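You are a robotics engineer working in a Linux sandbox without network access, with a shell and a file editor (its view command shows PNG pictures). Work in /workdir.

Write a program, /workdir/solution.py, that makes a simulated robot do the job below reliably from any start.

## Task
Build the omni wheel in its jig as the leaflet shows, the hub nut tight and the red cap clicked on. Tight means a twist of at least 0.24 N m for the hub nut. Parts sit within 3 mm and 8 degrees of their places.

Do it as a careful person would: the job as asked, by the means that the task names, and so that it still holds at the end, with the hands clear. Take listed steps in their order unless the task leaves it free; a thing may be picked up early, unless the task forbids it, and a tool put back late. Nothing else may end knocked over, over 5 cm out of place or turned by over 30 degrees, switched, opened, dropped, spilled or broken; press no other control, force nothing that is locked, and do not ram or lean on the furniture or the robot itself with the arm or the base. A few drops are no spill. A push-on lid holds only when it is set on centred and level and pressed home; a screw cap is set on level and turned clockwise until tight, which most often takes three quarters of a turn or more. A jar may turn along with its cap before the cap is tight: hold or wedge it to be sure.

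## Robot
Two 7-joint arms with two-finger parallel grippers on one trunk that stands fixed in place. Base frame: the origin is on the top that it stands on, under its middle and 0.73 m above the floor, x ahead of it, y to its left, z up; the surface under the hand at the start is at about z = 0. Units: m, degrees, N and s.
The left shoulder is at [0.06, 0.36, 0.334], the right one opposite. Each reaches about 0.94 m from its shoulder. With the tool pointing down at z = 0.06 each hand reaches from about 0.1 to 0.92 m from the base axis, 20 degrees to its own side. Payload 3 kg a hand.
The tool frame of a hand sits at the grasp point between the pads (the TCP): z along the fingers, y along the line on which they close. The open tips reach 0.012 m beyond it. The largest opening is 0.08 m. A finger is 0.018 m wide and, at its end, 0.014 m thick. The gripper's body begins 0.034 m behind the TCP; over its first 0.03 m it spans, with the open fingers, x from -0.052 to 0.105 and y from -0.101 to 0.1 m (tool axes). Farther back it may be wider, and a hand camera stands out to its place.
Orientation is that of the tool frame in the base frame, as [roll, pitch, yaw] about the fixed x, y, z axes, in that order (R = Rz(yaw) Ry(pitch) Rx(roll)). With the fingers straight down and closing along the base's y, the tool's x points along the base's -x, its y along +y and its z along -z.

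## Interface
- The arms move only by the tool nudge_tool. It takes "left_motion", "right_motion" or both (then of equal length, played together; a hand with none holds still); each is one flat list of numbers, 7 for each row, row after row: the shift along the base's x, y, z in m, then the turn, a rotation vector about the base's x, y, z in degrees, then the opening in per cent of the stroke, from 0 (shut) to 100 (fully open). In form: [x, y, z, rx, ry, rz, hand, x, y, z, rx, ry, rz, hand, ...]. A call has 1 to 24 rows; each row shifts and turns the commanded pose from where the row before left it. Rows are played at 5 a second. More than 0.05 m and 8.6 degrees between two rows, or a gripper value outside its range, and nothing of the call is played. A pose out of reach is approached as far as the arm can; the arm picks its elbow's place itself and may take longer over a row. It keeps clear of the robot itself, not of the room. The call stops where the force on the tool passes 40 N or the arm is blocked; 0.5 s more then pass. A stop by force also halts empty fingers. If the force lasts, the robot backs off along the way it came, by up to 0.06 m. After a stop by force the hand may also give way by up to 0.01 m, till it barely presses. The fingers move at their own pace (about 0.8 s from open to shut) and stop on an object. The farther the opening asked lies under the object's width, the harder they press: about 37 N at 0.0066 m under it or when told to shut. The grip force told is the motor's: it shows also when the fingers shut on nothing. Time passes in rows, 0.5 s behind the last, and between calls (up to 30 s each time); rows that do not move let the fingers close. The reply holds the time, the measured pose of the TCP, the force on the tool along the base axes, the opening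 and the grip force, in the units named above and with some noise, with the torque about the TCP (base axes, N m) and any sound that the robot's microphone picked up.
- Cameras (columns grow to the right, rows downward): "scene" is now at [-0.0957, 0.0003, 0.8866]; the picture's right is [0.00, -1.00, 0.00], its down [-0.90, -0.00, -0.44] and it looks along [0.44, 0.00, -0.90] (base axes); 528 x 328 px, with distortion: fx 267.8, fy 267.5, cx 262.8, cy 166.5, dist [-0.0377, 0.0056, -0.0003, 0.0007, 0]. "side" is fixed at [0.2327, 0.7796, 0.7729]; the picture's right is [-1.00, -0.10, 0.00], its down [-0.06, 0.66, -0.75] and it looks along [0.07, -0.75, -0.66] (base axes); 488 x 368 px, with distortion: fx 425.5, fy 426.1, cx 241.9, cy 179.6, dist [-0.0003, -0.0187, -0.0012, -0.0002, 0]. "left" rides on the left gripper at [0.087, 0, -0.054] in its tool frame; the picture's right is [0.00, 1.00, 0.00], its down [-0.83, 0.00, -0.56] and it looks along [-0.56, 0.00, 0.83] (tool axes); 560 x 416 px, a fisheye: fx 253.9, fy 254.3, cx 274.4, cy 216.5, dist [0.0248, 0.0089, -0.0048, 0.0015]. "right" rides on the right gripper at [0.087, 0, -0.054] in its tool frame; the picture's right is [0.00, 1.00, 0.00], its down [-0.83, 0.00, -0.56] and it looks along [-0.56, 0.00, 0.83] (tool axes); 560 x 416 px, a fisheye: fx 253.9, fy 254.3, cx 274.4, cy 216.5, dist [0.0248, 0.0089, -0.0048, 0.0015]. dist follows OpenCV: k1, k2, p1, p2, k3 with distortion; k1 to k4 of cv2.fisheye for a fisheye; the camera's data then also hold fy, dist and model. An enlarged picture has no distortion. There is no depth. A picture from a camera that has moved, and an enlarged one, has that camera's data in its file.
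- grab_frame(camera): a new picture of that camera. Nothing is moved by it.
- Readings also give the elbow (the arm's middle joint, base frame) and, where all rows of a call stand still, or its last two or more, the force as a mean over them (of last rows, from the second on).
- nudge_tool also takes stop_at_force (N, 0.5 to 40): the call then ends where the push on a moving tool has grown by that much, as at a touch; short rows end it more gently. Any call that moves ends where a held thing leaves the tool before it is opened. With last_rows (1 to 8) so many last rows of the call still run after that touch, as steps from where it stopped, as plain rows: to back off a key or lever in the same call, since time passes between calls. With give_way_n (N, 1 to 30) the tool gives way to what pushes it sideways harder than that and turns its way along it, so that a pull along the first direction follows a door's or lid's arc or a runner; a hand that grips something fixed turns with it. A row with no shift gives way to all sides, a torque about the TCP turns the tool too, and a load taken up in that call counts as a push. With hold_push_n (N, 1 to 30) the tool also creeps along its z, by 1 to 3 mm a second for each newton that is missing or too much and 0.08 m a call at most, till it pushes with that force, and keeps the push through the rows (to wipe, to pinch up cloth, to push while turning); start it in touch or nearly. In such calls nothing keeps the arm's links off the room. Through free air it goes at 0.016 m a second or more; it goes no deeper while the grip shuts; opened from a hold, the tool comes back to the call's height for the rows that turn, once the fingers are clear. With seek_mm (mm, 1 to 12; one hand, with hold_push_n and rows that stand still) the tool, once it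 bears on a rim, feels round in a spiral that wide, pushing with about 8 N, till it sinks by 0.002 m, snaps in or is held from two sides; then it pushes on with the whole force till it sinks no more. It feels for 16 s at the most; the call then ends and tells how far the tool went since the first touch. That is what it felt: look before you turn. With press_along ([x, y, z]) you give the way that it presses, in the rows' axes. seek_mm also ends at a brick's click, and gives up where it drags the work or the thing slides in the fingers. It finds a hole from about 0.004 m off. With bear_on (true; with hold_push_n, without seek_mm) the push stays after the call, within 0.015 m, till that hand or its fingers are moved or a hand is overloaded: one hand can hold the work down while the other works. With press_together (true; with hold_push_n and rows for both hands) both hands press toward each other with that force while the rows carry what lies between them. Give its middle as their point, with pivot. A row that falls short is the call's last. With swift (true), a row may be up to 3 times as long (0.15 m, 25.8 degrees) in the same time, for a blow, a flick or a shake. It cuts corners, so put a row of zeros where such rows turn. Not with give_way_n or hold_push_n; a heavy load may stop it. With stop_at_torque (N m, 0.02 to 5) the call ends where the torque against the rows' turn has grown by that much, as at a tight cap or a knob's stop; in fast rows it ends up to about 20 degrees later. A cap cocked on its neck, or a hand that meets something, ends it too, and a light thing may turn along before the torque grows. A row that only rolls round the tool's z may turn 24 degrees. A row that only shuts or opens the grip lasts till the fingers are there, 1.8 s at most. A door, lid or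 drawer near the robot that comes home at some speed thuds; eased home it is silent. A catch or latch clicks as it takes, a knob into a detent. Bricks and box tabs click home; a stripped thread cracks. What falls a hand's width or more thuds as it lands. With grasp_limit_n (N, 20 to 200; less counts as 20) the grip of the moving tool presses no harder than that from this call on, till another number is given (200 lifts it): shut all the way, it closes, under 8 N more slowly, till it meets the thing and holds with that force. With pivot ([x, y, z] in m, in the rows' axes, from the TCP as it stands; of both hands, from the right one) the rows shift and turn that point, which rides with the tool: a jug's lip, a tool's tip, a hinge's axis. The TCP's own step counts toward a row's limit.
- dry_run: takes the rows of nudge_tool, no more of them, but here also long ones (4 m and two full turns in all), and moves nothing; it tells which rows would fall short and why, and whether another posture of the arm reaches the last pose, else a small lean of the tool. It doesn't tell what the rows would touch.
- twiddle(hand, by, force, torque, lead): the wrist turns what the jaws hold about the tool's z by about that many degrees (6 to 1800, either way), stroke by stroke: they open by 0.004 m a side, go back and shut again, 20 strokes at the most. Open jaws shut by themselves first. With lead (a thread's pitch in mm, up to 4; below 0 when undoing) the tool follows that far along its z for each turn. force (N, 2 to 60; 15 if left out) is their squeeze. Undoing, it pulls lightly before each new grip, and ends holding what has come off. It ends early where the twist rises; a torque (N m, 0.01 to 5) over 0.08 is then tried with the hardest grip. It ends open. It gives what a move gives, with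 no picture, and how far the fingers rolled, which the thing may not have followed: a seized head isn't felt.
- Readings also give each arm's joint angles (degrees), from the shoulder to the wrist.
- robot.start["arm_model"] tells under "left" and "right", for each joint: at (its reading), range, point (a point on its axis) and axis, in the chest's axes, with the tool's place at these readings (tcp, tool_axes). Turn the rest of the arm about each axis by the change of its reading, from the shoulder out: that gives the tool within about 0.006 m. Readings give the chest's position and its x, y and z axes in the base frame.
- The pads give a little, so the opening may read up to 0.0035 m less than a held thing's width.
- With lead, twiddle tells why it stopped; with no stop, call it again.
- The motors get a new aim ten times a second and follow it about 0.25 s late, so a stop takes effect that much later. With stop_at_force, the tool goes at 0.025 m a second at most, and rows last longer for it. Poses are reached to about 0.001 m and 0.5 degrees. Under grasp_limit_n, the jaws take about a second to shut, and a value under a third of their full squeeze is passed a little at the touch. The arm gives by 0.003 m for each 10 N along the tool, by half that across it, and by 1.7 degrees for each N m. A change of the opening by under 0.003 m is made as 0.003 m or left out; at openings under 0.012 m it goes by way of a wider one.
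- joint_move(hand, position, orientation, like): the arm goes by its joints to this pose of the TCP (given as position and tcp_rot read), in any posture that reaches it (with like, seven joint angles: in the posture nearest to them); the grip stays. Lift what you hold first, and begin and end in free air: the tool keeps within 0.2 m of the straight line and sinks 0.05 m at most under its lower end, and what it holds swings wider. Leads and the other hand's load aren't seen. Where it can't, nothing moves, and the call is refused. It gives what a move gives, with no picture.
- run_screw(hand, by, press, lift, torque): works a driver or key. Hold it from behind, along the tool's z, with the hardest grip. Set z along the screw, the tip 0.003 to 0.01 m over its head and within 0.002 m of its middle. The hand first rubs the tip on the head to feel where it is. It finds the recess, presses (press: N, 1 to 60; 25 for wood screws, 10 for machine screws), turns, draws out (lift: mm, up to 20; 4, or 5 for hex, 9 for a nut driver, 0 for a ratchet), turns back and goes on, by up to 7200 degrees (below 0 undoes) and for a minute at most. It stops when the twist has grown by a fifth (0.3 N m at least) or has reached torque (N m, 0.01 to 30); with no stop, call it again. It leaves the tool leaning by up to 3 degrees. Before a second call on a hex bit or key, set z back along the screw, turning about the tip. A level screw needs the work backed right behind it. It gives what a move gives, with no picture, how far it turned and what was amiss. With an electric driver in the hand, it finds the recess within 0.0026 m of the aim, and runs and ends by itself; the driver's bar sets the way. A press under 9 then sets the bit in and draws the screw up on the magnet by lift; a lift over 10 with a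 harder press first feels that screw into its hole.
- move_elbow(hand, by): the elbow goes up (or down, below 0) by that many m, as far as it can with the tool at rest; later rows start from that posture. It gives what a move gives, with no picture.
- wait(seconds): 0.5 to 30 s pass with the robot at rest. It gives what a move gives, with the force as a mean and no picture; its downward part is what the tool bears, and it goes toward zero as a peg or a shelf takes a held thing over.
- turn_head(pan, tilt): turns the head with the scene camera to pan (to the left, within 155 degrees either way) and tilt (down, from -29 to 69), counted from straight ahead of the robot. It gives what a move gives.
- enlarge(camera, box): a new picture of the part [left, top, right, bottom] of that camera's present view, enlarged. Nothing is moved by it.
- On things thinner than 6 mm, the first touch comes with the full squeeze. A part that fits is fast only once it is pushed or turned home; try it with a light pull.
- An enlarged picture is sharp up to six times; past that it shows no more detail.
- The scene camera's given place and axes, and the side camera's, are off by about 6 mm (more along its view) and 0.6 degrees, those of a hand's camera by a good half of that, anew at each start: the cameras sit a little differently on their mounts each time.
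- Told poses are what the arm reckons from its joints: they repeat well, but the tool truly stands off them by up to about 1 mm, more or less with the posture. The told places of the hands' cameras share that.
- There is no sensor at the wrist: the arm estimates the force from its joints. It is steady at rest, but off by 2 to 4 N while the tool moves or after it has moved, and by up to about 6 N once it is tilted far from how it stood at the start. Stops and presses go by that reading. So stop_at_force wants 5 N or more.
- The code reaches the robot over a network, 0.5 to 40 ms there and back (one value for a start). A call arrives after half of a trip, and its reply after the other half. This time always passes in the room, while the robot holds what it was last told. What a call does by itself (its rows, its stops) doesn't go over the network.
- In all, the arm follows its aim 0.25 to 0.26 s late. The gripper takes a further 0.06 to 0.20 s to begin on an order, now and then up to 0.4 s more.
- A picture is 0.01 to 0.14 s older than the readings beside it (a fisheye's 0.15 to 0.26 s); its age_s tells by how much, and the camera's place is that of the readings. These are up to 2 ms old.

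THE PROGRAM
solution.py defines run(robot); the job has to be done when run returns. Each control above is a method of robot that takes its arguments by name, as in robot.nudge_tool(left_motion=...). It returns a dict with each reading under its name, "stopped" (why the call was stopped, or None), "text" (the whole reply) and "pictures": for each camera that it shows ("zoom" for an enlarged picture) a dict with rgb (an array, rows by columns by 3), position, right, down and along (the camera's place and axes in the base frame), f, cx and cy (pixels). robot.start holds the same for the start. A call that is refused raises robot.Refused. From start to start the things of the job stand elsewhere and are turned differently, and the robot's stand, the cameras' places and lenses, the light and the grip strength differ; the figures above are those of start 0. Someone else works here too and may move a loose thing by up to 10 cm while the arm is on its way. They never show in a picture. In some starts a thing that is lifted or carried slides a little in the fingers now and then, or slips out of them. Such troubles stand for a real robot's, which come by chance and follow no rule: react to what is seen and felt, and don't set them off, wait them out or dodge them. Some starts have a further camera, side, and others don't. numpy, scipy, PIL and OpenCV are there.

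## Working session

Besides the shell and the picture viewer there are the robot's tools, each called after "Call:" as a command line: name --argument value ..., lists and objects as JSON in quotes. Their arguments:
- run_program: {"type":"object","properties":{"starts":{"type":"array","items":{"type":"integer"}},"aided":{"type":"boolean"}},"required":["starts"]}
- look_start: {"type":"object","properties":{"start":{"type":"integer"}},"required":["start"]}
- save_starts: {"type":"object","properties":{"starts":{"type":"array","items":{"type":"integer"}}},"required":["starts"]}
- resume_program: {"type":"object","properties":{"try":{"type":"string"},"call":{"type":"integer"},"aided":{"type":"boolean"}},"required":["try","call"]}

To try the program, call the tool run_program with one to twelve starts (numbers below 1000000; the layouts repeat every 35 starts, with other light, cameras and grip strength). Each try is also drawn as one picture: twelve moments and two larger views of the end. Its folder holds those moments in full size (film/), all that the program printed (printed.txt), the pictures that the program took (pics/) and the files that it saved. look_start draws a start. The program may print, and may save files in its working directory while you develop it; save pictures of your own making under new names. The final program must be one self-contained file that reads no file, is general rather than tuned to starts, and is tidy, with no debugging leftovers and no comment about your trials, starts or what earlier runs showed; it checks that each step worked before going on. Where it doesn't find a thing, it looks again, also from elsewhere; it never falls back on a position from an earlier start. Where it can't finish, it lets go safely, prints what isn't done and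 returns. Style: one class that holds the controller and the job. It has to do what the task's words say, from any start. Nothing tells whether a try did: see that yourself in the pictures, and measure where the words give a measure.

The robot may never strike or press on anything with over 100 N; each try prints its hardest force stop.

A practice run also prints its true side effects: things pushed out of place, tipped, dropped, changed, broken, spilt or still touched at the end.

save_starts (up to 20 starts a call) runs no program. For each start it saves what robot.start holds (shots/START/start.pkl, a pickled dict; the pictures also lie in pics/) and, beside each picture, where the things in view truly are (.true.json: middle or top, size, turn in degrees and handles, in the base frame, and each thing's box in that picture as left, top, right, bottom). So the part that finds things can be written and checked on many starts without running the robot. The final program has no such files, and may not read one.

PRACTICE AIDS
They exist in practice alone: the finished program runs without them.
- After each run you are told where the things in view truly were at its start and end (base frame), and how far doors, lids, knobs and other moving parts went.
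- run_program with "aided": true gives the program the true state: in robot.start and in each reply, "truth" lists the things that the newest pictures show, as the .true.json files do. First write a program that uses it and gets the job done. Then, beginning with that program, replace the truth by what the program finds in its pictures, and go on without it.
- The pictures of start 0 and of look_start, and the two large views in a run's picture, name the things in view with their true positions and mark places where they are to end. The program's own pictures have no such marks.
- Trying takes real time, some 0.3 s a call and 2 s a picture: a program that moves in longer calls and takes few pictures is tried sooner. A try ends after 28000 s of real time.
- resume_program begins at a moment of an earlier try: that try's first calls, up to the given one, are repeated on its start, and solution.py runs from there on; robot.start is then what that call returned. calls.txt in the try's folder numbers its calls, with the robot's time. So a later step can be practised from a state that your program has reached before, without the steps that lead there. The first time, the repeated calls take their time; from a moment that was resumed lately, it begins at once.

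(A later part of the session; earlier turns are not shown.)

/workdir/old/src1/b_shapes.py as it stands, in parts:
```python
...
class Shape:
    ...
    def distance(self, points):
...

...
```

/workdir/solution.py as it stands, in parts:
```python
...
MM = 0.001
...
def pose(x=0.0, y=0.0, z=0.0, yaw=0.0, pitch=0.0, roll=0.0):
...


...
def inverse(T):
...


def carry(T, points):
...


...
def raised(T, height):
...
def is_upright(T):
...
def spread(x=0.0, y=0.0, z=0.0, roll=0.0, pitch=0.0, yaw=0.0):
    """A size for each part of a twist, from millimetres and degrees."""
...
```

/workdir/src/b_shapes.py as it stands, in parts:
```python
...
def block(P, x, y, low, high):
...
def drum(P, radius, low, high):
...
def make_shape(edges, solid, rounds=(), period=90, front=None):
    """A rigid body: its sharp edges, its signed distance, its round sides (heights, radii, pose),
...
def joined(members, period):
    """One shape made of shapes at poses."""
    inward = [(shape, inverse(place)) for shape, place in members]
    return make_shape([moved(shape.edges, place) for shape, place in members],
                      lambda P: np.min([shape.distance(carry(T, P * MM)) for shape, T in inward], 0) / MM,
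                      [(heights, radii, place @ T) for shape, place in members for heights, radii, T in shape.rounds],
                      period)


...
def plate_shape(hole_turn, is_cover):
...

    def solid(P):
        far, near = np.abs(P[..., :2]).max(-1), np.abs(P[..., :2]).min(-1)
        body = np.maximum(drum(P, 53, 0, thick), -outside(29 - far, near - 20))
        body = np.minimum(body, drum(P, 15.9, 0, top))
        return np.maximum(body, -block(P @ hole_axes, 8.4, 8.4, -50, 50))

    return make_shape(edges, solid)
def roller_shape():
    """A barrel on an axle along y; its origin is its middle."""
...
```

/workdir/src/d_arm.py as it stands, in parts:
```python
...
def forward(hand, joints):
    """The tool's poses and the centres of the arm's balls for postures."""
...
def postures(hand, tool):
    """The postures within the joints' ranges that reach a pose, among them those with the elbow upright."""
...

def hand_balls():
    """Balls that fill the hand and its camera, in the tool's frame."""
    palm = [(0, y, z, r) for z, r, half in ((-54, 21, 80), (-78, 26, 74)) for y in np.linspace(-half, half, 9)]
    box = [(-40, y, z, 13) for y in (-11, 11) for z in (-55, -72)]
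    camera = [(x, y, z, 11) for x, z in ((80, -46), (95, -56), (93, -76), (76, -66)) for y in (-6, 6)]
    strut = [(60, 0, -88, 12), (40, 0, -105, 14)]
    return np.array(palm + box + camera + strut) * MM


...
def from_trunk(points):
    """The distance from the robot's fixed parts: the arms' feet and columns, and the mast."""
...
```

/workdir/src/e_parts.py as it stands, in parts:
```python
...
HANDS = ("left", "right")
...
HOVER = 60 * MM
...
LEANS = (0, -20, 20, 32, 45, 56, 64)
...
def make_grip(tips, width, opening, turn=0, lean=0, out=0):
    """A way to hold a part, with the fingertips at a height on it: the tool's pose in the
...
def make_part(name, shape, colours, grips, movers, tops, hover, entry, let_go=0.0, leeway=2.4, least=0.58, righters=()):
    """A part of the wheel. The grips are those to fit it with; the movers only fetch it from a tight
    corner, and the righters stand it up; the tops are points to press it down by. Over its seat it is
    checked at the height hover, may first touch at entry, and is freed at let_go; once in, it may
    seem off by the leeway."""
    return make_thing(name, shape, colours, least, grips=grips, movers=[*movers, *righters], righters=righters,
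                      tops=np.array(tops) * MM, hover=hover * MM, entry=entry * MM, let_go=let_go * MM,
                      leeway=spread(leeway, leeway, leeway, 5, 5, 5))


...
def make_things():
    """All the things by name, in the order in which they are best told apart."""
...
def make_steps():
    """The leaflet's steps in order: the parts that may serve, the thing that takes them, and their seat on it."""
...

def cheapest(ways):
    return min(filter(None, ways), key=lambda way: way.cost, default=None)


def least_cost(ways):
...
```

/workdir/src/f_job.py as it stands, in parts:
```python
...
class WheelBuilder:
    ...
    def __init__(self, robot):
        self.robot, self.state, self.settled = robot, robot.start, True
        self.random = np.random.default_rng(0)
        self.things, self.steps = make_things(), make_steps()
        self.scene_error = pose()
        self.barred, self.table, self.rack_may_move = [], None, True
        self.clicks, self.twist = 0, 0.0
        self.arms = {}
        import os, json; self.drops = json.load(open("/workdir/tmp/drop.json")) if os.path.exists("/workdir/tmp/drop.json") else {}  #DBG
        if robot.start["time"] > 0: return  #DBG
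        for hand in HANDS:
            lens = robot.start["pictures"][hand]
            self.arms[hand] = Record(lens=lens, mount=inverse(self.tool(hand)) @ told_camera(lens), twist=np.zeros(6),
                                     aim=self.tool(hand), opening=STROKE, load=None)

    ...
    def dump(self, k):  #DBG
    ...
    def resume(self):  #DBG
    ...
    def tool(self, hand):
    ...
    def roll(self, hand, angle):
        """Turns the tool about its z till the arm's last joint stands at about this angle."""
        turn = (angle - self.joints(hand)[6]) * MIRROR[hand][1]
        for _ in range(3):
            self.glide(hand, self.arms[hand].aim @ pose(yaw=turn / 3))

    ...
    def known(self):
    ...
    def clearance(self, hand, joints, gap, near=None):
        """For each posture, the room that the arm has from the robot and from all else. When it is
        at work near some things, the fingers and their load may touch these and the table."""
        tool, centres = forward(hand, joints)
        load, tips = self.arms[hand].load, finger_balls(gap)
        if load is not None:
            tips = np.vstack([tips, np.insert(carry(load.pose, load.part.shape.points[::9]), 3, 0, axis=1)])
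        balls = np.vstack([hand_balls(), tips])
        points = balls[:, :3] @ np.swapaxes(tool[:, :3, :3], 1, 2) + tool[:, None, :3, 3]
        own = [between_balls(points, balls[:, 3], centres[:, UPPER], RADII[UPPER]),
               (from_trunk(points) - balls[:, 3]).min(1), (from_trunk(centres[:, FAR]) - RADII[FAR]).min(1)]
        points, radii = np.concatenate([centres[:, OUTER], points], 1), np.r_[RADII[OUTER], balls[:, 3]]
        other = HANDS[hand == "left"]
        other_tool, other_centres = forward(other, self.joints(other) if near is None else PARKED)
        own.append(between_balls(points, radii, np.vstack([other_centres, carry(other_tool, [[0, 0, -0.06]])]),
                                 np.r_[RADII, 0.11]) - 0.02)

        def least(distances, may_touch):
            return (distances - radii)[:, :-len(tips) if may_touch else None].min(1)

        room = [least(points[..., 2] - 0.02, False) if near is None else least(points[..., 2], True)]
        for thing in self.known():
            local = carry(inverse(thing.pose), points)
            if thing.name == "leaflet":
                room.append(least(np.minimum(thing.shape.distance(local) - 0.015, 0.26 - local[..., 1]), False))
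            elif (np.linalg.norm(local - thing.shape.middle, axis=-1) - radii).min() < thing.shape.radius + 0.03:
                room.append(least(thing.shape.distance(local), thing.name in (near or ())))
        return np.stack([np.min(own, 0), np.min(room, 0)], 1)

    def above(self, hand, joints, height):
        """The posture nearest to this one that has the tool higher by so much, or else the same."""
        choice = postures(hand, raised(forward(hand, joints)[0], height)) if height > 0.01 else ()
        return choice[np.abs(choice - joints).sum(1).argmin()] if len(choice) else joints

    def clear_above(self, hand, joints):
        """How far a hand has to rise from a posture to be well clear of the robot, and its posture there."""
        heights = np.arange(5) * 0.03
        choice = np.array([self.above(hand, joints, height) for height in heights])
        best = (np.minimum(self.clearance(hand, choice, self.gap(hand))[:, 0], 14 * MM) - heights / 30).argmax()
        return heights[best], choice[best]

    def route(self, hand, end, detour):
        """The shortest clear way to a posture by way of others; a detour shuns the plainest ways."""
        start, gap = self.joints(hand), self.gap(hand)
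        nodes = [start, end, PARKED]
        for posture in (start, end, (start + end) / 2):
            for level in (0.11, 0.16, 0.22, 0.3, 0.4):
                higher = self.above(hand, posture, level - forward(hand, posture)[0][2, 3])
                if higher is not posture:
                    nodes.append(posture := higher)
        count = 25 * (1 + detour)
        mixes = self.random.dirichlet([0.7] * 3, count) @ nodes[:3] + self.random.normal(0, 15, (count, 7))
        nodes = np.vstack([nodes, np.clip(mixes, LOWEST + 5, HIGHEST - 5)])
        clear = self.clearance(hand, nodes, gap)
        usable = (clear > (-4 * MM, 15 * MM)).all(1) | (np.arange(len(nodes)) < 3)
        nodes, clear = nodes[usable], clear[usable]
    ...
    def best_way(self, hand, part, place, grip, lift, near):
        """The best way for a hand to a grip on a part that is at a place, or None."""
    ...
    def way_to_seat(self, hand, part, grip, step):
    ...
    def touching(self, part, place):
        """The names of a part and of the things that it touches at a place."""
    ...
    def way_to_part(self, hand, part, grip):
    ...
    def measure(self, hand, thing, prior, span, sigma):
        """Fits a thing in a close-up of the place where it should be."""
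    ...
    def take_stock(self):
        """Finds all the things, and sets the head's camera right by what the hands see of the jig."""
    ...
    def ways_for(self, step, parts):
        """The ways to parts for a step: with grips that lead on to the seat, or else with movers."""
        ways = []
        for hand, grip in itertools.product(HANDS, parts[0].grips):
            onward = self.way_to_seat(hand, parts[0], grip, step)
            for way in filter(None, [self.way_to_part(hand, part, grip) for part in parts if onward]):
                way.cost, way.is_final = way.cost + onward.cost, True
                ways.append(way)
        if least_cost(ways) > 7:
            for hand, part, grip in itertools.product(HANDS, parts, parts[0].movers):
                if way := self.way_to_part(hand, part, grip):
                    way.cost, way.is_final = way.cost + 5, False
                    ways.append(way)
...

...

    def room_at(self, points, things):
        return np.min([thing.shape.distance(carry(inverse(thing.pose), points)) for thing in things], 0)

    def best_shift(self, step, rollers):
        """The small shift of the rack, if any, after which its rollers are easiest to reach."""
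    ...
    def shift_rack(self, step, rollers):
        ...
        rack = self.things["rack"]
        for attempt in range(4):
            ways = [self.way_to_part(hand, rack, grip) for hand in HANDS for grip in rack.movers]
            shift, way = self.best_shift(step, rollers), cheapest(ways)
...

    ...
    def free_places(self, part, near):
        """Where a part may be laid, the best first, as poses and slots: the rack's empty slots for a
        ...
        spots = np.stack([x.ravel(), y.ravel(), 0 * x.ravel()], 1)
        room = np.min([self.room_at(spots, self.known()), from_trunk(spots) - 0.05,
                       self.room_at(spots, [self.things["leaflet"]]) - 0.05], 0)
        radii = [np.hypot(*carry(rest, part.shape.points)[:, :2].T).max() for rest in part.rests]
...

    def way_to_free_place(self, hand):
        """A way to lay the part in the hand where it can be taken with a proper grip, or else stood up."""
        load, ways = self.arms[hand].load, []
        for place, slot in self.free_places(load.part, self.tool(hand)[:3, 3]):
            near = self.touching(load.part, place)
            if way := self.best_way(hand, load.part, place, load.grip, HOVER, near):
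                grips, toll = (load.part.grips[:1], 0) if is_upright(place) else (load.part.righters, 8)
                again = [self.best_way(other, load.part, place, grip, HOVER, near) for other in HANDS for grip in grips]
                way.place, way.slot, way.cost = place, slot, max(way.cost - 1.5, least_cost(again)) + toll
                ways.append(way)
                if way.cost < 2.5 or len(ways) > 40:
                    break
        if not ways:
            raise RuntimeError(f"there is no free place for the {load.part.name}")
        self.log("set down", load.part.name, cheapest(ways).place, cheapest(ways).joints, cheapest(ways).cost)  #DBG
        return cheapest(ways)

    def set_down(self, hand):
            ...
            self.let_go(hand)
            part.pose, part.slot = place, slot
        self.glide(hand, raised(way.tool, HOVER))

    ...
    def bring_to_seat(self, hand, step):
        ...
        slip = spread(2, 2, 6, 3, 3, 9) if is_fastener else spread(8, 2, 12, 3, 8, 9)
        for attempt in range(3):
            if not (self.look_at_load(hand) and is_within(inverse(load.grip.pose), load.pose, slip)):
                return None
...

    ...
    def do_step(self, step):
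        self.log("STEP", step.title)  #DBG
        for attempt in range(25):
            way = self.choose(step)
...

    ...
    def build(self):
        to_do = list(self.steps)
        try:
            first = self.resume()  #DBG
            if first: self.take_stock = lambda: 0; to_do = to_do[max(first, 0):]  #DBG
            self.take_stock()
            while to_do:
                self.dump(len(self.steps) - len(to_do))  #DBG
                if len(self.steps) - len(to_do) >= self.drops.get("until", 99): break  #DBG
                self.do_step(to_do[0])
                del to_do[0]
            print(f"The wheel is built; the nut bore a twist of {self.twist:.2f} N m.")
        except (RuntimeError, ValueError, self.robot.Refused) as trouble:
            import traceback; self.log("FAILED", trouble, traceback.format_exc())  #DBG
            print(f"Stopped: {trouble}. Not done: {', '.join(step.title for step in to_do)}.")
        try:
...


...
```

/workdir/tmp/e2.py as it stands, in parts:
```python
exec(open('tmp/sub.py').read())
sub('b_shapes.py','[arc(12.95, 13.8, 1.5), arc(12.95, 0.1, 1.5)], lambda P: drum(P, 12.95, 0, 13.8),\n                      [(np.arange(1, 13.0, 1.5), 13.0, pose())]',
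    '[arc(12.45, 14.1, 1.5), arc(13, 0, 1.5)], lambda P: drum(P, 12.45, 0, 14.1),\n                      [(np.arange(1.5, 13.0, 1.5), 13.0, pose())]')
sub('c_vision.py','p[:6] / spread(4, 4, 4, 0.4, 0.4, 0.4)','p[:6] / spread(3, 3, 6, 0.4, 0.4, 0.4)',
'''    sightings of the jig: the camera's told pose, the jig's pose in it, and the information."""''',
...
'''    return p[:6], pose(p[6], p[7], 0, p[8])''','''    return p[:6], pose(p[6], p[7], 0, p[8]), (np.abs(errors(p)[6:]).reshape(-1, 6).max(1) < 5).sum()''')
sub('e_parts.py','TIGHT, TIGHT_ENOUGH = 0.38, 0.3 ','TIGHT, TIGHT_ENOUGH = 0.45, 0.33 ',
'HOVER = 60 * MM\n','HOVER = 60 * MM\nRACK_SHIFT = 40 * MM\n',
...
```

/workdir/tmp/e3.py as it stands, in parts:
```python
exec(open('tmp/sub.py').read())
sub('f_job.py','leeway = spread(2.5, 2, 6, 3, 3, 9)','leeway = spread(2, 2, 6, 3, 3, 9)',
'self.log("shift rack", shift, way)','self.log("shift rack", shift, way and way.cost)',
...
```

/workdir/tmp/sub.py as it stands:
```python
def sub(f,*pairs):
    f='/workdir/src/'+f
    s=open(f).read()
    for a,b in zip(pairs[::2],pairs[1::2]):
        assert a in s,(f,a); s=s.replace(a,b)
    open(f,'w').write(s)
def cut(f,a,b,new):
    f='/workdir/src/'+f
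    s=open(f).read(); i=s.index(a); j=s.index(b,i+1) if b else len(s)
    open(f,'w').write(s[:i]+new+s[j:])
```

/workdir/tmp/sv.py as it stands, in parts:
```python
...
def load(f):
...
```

```bash
cd /workdir && rm -f tmp/drop.json && cat build.py && python3 build.py final && awk 'length>120{print FILENAME": "FNR": "length": "$0}' solution.py; python3 -m pyflakes solution.py 2>&1 | head; python3 - <<'EOF'
import re,ast
s=open('/workdir/solution.py').read(); t=ast.parse(s)
names=[n.name for n in ast.walk(t) if isinstance(n,ast.FunctionDef)]+[x.id for n in t.body if isinstance(n,ast.Assign) for tt in n.targets for x in ast.walk(tt) if isinstance(x,ast.Name)]
print([n for n in names if len(re.findall(r'\b'+n+r'\b',s))<2])
# unused locals
for f in ast.walk(t):
    if isinstance(f,ast.FunctionDef):
        st={x.id for x in ast.walk(f) if isinstance(x,ast.Name) and isinstance(x.ctx,ast.Store)}|{a.arg for a in f.args.args}
        ld={x.id for x in ast.walk(f) if isinstance(x,ast.Name) and isinstance(x.ctx,ast.Load)}
        if st-ld-{'_'}: print(f.name,st-ld)
print(len(s.split('\n')))
EOF
```

```text
import sys,glob,re
src='\n\n'.join(open(f).read().rstrip('\n')+'\n' for f in sorted(glob.glob('/workdir/src/[a-z]_*.py')))
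if 'final' in sys.argv:
    src='\n'.join(l for l in src.split('\n') if not l.endswith('#DBG'))
    src=re.sub(r'\n{3,}(?= )','\n\n',src); src=re.sub(r'\n{4,}','\n\n\n',src)
open('/workdir/solution.py','w').write(src); compile(src,'solution.py','exec'); print(len(src.split('\n')),'lines')
1642 lines
solution.py: 202: 122:         edges, lambda P: np.min([block(P, 17.6, 17.6, 0, 9.3), block(P, 7.65, 7.65, 0, 79.7), drum(P, 4.15, 0, 92.4)], 0),
solution.py: 324: 123:     crest = np.all([xx + yy >= cv2.remap(xx + yy, *(grid + [sign * np.cos(angle), sign * np.sin(angle)]), cv2.INTER_LINEAR)
solution.py: 758: 121:         things.append(make_part(name, roller_shape(), ["black"], [make_grip(3.5, 38.6, 48, lean=lean) for lean in LEANS],
solution.py: 1265: 122:             if self.room_at(swept, others).min() > 4 * MM and from_trunk(swept).min() > from_trunk(rim).min(initial=0.01):
solution.py: 1589: 121:             seen = self.measure(hand, nut, raised(seat, max(height - 2 * MM, 0)), spread(3, 3, 5), spread(3, 3, 5, 1, 1))
python3.13: No module named pyflakes
['run', '__init__']
above {'self'}
room_at {'self'}
shift_rack {'attempt'}
bring_to_seat {'attempt'}
do_step {'attempt'}
1642
```

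```bash
cd /workdir && cat > tmp/e.py <<'EOF'
exec(open('tmp/sub.py').read())
sub('b_shapes.py','''    return make_shape(
        edges, lambda P: np.min([block(P, 17.6, 17.6, 0, 9.3), block(P, 7.65, 7.65, 0, 79.7), drum(P, 4.15, 0, 92.4)], 0),
        [(np.arange(82, 91.0), 4.9, pose())])
''','''
    def solid(P):
        return np.min([block(P, 17.6, 17.6, 0, 9.3), block(P, 7.65, 7.65, 0, 79.7), drum(P, 4.15, 0, 92.4)], 0)

    return make_shape(edges, solid, [(np.arange(82, 91.0), 4.9, pose())])
''')
sub('c_vision.py','''    crest = np.all([xx + yy >= cv2.remap(xx + yy, *(grid + [sign * np.cos(angle), sign * np.sin(angle)]), cv2.INTER_LINEAR)
                    for sign in (1, -1)], 0)
''','''    uphill = np.array([np.cos(angle), np.sin(angle)])
    crest = np.all([xx + yy >= cv2.remap(xx + yy, *(grid + sign * uphill), cv2.INTER_LINEAR) for sign in (1, -1)], 0)
''')
sub('e_parts.py','''        things.append(make_part(name, roller_shape(), ["black"], [make_grip(3.5, 38.6, 48, lean=lean) for lean in LEANS],
''','''        things.append(make_part(name, roller_shape(), ["black"],
                                [make_grip(3.5, 38.6, 48, lean=lean) for lean in LEANS],
''','''def cheapest(ways):''','''def room_at(points, things):
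    """How far points are from the nearest of some things."""
    return np.min([thing.shape.distance(carry(inverse(thing.pose), points)) for thing in things], 0)


def cheapest(ways):''')
sub('d_arm.py','''def hand_balls():''','''def posture_above(hand, joints, height):
    """The posture nearest to this one that has the tool higher by so much, or else the same."""
    choice = postures(hand, raised(forward(hand, joints)[0], height)) if height > 0.01 else ()
    return choice[np.abs(choice - joints).sum(1).argmin()] if len(choice) else joints


def hand_balls():''')
sub('f_job.py','''    def above(self, hand, joints, height):
        """The posture nearest to this one that has the tool higher by so much, or else the same."""
        choice = postures(hand, raised(forward(hand, joints)[0], height)) if height > 0.01 else ()
        return choice[np.abs(choice - joints).sum(1).argmin()] if len(choice) else joints

''','','self.above(hand, joints, height)','posture_above(hand, joints, height)','self.above(hand, posture,','posture_above(hand, posture,',
'''    def room_at(self, points, things):
        return np.min([thing.shape.distance(carry(inverse(thing.pose), points)) for thing in things], 0)

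''','',
'''            if self.room_at(swept, others).min() > 4 * MM and''','''            if room_at(swept, others).min() > 4 * MM and''',
'''        room = np.min([self.room_at(spots, self.known()), from_trunk(spots) - 0.05,
                       self.room_at(spots, [self.things["leaflet"]]) - 0.05], 0)''','''        room = np.min([room_at(spots, self.known()), from_trunk(spots) - 0.05,
                       room_at(spots, [self.things["leaflet"]]) - 0.05], 0)''',
'''        for attempt in range(4):
            ways = [self.way_to_part(hand, rack''','''        for _ in range(4):
            ways = [self.way_to_part(hand, rack''',
'''        for attempt in range(3):
            if not (self.look_at_load''','''        for _ in range(3):
            if not (self.look_at_load''',
'''        for attempt in range(25):''','''        for _ in range(25):''',
'''            seen = self.measure(hand, nut, raised(seat, max(height - 2 * MM, 0)), spread(3, 3, 5), spread(3, 3, 5, 1, 1))
''','''            expected = raised(seat, max(height - 2 * MM, 0))
            seen = self.measure(hand, nut, expected, spread(3, 3, 5), spread(3, 3, 5, 1, 1))
''')
EOF
python3 tmp/e.py && python3 build.py final && awk 'length>120{print FILENAME": "FNR": "length": "$0}' solution.py; grep -n "self.above\|self.room_at" solution.py; python3 build.py; OMP_NUM_THREADS=1 timeout 500 python3 tmp/fake.py 2 12
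```

```text
1649 lines
1737 lines
2 354s cpu24 The wheel is built; the nut bore a twist of 1.00 N m.  [('p', 'yellow carrier', 'l', 5.0)] []
12 713s cpu145 Stopped: all tries with the yellow cover failed. Not done: yellow cover, nu  [('p', 'blue carrier', 'l', 8.5), ('s', 'blue carrier', '', 1.0), ('p', 'yellow carrier', 'l', 5.5), ('s', 'yellow carrier', '', 2.1), ('p', 'roller 3', 'l', 5.6), ('p', 'yellow cover', 'l', 5.3), ('s', 'yellow cover', '', 2.0), ('p', 'yellow cover', 'l', 5.1), ('s', 'yellow cover', '', 1.9), ('p', 'yellow cover', 'l', 5.1), ('s', 'yellow cover', '', 1.9), ('p', 'yellow cover', 'l', 5.1), ('s', 'yellow cover', '', 1.9), ('p', 'yellow cover', 'l', 5.1), ('s', 'yellow cover', '', 1.9), ('p', 'yellow cover', 'l', 5.1), ('s', 'yellow cover', '', 1.9), ('p', 'yellow cover', 'l', 5.1), ('s', 'yellow cover', '', 1.9), ('p', 'yellow cover', 'l', 5.1), ('s', 'yellow cover', '', 1.9), ('p', 'yellow cover', 'l', 5.1), ('s', 'yellow cover', '', 1.9), ('p', 'yellow cover', 'l', 5.1), ('s', 'yellow cover', '', 1.9), ('p', 'yellow cover', 'l', 5.1), ('s', 'yellow cover', '', 1.9), ('p', 'yellow cover', 'l', 5.1), ('s', 'yellow cover', '', 1.9), ('p', 'yellow cover', 'l', 5.1), ('s', 'yellow cover', '', 1.9), ('p', 'yellow cover', 'l', 5.1), ('s', 'yellow cover', '', 1.9), ('p', 'yellow cover', 'l', 5.1), ('s', 'yellow cover', '', 1.9), ('p', 'yellow cover', 'l', 5.1), ('s', 'yellow cover', '', 1.9), ('p', 'yellow cover', 'l', 5.1), ('s', 'yellow cover', '', 1.9), ('p', 'yellow cover', 'l', 5.1), ('s', 'yellow cover', '', 1.9), ('p', 'yellow cover', 'l', 5.1), ('s', 'yellow cover', '', 1.9), ('p', 'yellow cover', 'l', 5.1), ('s', 'yellow cover', '', 1.9), ('p', 'yellow cover', 'l', 5.1), ('s', 'yellow cover', '', 1.9), ('p', 'yellow cover', 'l', 5.1), ('s',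 'yellow cover', '', 1.9), ('p', 'yellow cover', 'l', 5.1), ('s', 'yellow cover', '', 1.9), ('p', 'yellow cover', 'l', 5.1), ('s', 'yellow cover', '', 1.9), ('p', 'yellow cover', 'l', 5.1), ('s', 'yellow cover', '', 1.9)] []
('FAILED', RuntimeError('all tries with the yellow cover failed'), 'Traceback (most recent call last):\n  File "<string>", line 906, in build\n  File "<string>", line 884, in do_step\nRuntimeError: all tries with the yellow cover failed\n')
```

```bash
cd /workdir && rm -f /tmp/fk/log.txt; OMP_NUM_THREADS=1 timeout 500 python3 tmp/fake.py 12 v >/dev/null 2>&1; grep -A22 "STEP yellow cover" /tmp/fk/log.txt | cut -c1-180; grep -A22 "STEP yellow cover" runs/024_start117/log.txt | grep -v "see\|peck" | cut -c1-180
```

```text
 348.0 STEP yellow cover
 348.0 pick yellow cover left (484.8 612.1 14.0 | -180.0 0.0 -149.0) [-30.7 19.5 0 138.1 -0 22.4 0.3] 5.34
 348.0      via left (484.8 612.1 300.0 | -180.0 0.0 -149.0)
 356.2    gap 40.00 0.00
 358.6 set down yellow cover (340.0 500.0 0.0 | 0.0 0.0 0.0) [-29.1 5.6 0.1 162.7 -0 11.7 16] 2.01
 358.6      via left (484.8 612.1 160.0 | -180.0 0.0 -149.0)
 367.2 pick yellow cover left (374.5 534.5 14.0 | -180.0 0.0 -135.0) [-29.1 5.6 0.1 162.7 -0 11.7 16] 5.13
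 371.8    gap 40.00 0.00
 374.2 set down yellow cover (340.0 500.0 0.0 | 0.0 0.0 0.0) [-29.1 5.6 0.1 162.7 -0 11.7 16] 1.95
 381.3 pick yellow cover left (374.5 534.5 14.0 | -180.0 0.0 -135.0) [-29.1 5.6 0.1 162.7 -0 11.7 16] 5.13
 385.9    gap 40.00 0.00
 388.3 set down yellow cover (340.0 500.0 0.0 | 0.0 0.0 0.0) [-29.1 5.6 0.1 162.7 -0 11.7 16] 1.95
 395.7 pick yellow cover left (374.5 534.5 14.0 | -180.0 0.0 -135.0) [-29.1 5.6 0.1 162.7 -0 11.7 16] 5.13
 400.3    gap 40.00 0.00
 402.7 set down yellow cover (340.0 500.0 0.0 | 0.0 0.0 0.0) [-29.1 5.6 0.1 162.7 -0 11.7 16] 1.95
 410.0 pick yellow cover left (374.5 534.5 14.0 | -180.0 0.0 -135.0) [-29.1 5.6 0.1 162.7 -0 11.7 16] 5.13
 414.6    gap 40.00 0.00
 417.0 set down yellow cover (340.0 500.0 0.0 | 0.0 0.0 0.0) [-29.1 5.6 0.1 162.7 -0 11.7 16] 1.95
 424.3 pick yellow cover left (374.5 534.5 14.0 | -180.0 0.0 -135.0) [-29.1 5.6 0.1 162.7 -0 11.7 16] 5.13
 428.9    gap 40.00 0.00
 431.3 set down yellow cover (340.0 500.0 0.0 | 0.0 0.0 0.0) [-29.1 5.6 0.1 162.7 -0 11.7 16] 1.95
 438.7 pick yellow cover left (374.5 534.5 14.0 | -180.0 0.0 -135.0) [-29.1 5.6 0.1 162.7 -0 11.7 16] 5.13
 443.3    gap 40.00 0.00
 671.9 STEP yellow cover
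 671.9 pick yellow cover left (487.4 615.7 14.0 | 180.0 0.0 -148.7) [-30.9 19.9 0 137.3 -0 22.8 0.4] 5.32
 671.9      via left (449.3 356.6 220.0 | 179.3 -27.9 173.6) (487.4 615.7 160.0 | 180.0 0.0 -148.7)
 674.9      other posture left [1.7 -1.4 0.1 135.5 -2.9 73.7 -3.2] [16 -1.4 -14.1 135.4 -3.1 73.9 -3.1]
 688.4    gap 39.90 28.50
 690.9 set down yellow cover (300.0 400.0 0.0 | 0.0 0.0 0.0) [-42.4 17.9 34.9 146.7 150.5 -21 -116] 2.27
 690.9      via left (515.0 663.6 396.9 | -164.6 40.0 -154.9)
 711.1      stopped: stopped in row 13 (left hand): touch
 713.4 pick yellow cover right (300.0 400.0 23.5 | 180.0 0.0 90.0) [63.1 70.8 21.3 44.3 -21.8 67.7 -191] 2.93
 713.4      via left (544.2 661.1 266.2 | -117.0 29.7 -102.4)
 723.7      via right (534.7 -223.0 516.6 | 172.4 -20.0 -88.7)
 741.8    gap 31.30 29.20
 744.4 fit yellow cover right (280.4 250.6 93.9 | 180.0 0.1 46.7) [66.7 28.2 3.8 104.1 -2.4 47.9 -155] 0.59
 744.4      via right (267.9 356.9 220.0 | 179.2 0.4 73.0)
```

```bash
cd /workdir && cat > tmp/e.py <<'EOF'
exec(open('tmp/sub.py').read())
sub('f_job.py','''        load, ways = self.arms[hand].load, []
        for place, slot in self.free_places(load.part, self.tool(hand)[:3, 3]):
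            near = self.touching(load.part, place)
            if way := self.best_way(hand, load.part, place, load.grip, HOVER, near):
                grips, toll = (load.part.grips[:1], 0) if is_upright(place) else (load.part.righters, 8)
                again = [self.best_way(other, load.part, place, grip, HOVER, near) for other in HANDS for grip in grips]
                way.place, way.slot, way.cost = place, slot, max(way.cost - 1.5, least_cost(again)) + toll
                ways.append(way)
                if way.cost < 2.5 or len(ways) > 40:
                    break
        if not ways:
            raise RuntimeError(f"there is no free place for the {load.part.name}")
''','''        load, part, ways = self.arms[hand].load, self.arms[hand].load.part, []
        onward = np.array([least_cost([self.way_to_seat(other, part, grip, self.to_do[0]) for grip in part.grips])
                           for other in HANDS])
        for place, slot in self.free_places(part, self.tool(hand)[:3, 3]):
            near = self.touching(part, place)
            if way := self.best_way(hand, part, place, load.grip, HOVER, near):
                grips, tolls = (part.grips[:1], onward - onward.min()) if is_upright(place) else (part.righters, 8)
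                again = np.array([least_cost([self.best_way(other, part, place, grip, HOVER, near) for grip in grips])
                                  for other in HANDS])
                way.place, way.slot, way.cost = place, slot, max(way.cost - 1.5, (again + tolls).min())
                ways.append(way)
                if way.cost < 2.5 or len(ways) > 40:
                    break
        if not ways:
            raise RuntimeError(f"there is no free place for the {part.name}")
''',
'''        self.things, self.steps = make_things(), make_steps()
''','''        self.things, self.to_do = make_things(), make_steps()
''',
'''way.cost, way.is_final = way.cost + 5, False''','''way.cost, way.is_final = way.cost + 5 + 2 * part.moves, False''',
'''            part.pose, part.slot = place, slot
''','''            part.pose, part.slot, part.moves = place, slot, part.moves + 1
''',
'''        to_do = list(self.steps)
        try:
            first = self.resume()  #DBG
            if first: self.take_stock = lambda: 0; to_do = to_do[max(first, 0):]  #DBG
            self.take_stock()
            while to_do:
                self.dump(len(self.steps) - len(to_do))  #DBG
                if len(self.steps) - len(to_do) >= self.drops.get("until", 99): break  #DBG
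                self.do_step(to_do[0])
                del to_do[0]
''','''        try:
            first = self.resume()  #DBG
            if first: self.take_stock = lambda: 0; self.to_do = self.to_do[max(first, 0):]  #DBG
            self.take_stock()
            while self.to_do:
                self.dump(15 - len(self.to_do))  #DBG
                if 15 - len(self.to_do) >= self.drops.get("until", 99): break  #DBG
                self.do_step(self.to_do[0])
                del self.to_do[0]
''','for step in to_do)}','for step in self.to_do)}')
sub('e_parts.py','''    checked at the height hover, may first touch at entry, and is freed at let_go; once in, it may
    seem off by the leeway."""''','''    checked at the height hover, may first touch at entry, and is freed at let_go; once in, it may
    seem off by the leeway. Moves counts how often it was laid elsewhere."""''',
'''leeway=spread(leeway, leeway, leeway, 5, 5, 5))''','''leeway=spread(leeway, leeway, leeway, 5, 5, 5), moves=0)''')
EOF
python3 tmp/e.py && python3 build.py final && awk 'length>120{print FILENAME": "FNR": "length": "$0}' solution.py; python3 build.py; cat tmp/all.sh; python3 -c "
exec(open('solution.py').read()); print(len(make_steps()))"
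```

```text
1651 lines
1739 lines
cd /workdir; a=$1; b=$2
(python3 tmp/fake.py $(seq $a 2 $b) > tmp/f0.txt 2>&1 &  python3 tmp/fake.py $(seq $((a+1)) 2 $b) > tmp/f1.txt 2>&1; wait)
sort -n tmp/f0.txt tmp/f1.txt | sed "s/The wheel is built./OK/; s/[',]//g; s/carrier/ca/g; s/cover/co/g; s/yellow /y/g; s/blue /b/g; s/roller /r/g; s/\[\]//g"
15
```

```bash
cd /workdir && export OMP_NUM_THREADS=1 && bash tmp/all.sh 0 104 > tmp/o.txt 2>&1; grep -c " OK" tmp/o.txt; grep -v " OK" tmp/o.txt | cut -c1-400
```

```text
Still running in the background as job /tmp/bash_jobs.1000/199e1ad60e12 (pid 9022).
```

```bash
cd /workdir && wc -l tmp/f0.txt tmp/f1.txt; grep -hv "is built" tmp/f0.txt tmp/f1.txt | cut -c1-300
```

```text
   48 tmp/f0.txt
   48 tmp/f1.txt
   96 total
('FAILED', RuntimeError('no hand reaches the part'), 'Traceback (most recent call last):\n  File "<string>", line 908, in build\n  File "<string>", line 880, in do_step\n  File "<string>", line 499, in choose\nRuntimeError: no hand reaches the part\n')
51 337s cpu23 Stopped: no hand reaches the part. Not done: cap. ['cap->[ 0.46 -0.11]', 'yellow cover->[0.63 0.25]', 'cap->[ 0.51 -0.04]'] [('p', 'roller 3', 'l', 5.5)] []
```

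```bash
cd /workdir && cat /tmp/bash_jobs.1000/199e1ad60e12/stdout | cut -c1-250; awk '{n=gsub(/\(s /,"(s "); if(n>=3) print n": "$0}' tmp/o.txt | cut -c1-330; python3 - <<'EOF'
import pickle,numpy as np
L=pickle.load(open('/workdir/tmp/layouts.pkl','rb'))
for n,p in L[16].items(): print(n,p[:2,3].round(3),round(np.degrees(np.arctan2(p[1,0],p[0,0]))))
EOF
```

```text
104
(FAILED RuntimeError(no hand reaches the part) Traceback (most recent call last):\n  File "<string>" line 908 in build\n  File "<string>" line 880 in do_step\n  File "<string>" line 499 in choose\nRuntimeError: no hand reaches the part\n)
51 337s cpu23 Stopped: no hand reaches the part. Not done: cap. [cap->[ 0.46 -0.11] yco->[0.63 0.25] cap->[ 0.51 -0.04]] [(p r3 l 5.5)] 
3: 12 455s cpu36 OK the nut bore a twist of 1.00 N m.  [(p bca l 8.5) (s bca  1.0) (p yca l 5.5) (s yca  2.1) (p r3 l 5.6) (p yco l 5.3) (s yco  2.2)] 
3: 24 395s cpu27 OK the nut bore a twist of 1.00 N m.  [(p r6 l 4.2) (p yca r 7.2) (s yca  0.4) (p r3 l 7.0) (s r3  0.7) (p r4 l 7.0) (s r4  0.7)] 
4: 47 489s cpu36 OK the nut bore a twist of 1.00 N m. [hub->[0.4  0.17] bco->[0.39 0.45] cap->[0.43 0.03]] [(p bca l 8.5) (s bca  1.0) (p bco r 6.8) (s bco  0.5) (p yca l 5.5) (s yca  2.1) (p r3 l 5.6) (p yco l 5.3) (s yco  2.2)] 
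4: 82 482s cpu41 OK the nut bore a twist of 1.00 N m. [bco->[0.38 0.39] yco->[0.5  0.56] hub->[0.4  0.19]] [(p bca l 8.5) (s bca  1.0) (p bco r 5.8) (s bco  0.5) (p yca l 5.5) (s yca  2.1) (p r3 l 5.6) (p yco l 5.5) (s yco  2.4)] 
3: 94 403s cpu32 OK the nut bore a twist of 1.00 N m. [hub->[ 0.46 -0.21] nut->[ 0.23 -0.04] bco->[0.36 0.26]] [(p r6 l 4.2) (p yca r 6.8) (s yca  0.4) (p r3 l 7.0) (s r3  0.7) (p r4 l 7.0) (s r4  0.7)] 
hub [ 0.456 -0.263] 80
nut [ 0.181 -0.207] -44
cap [ 0.441 -0.195] 96
leaflet [ 0.622 -0.17 ] -91
blue carrier [ 0.138 -0.061] 33
yellow carrier [0.214 0.118] -129
blue cover [0.412 0.096] 28
yellow cover [0.611 0.16 ] -130
rack [ 0.295 -0.325] -90
jig [ 0.346 -0.116] 0
```

```bash
cd /workdir && cat > tmp/e.py <<'EOF'
exec(open('tmp/sub.py').read())
sub('f_job.py','''                room.append(least(np.minimum(thing.shape.distance(local) - 0.015, 0.26 - local[..., 1]), False))
            elif (np''','''                room.append(least(np.minimum(thing.shape.distance(local) - 0.015, 0.26 - local[..., 1]), near))
            if (np''')
EOF
python3 tmp/e.py && python3 build.py && OMP_NUM_THREADS=1 timeout 500 python3 tmp/fake.py 51 | cut -c1-300; ls tmp/drop.json
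```

```text
1739 lines
51 373s cpu33 The wheel is built; the nut bore a twist of 1.00 N m. ['cap->[ 0.46 -0.11]', 'yellow cover->[0.63 0.25]', 'cap->[ 0.51 -0.04]'] [('p', 'roller 3', 'l', 5.5), ('p', 'cap', 'l', 6.9), ('s', 'cap', '', 0.3)] []
ls: cannot access 'tmp/drop.json': No such file or directory
```

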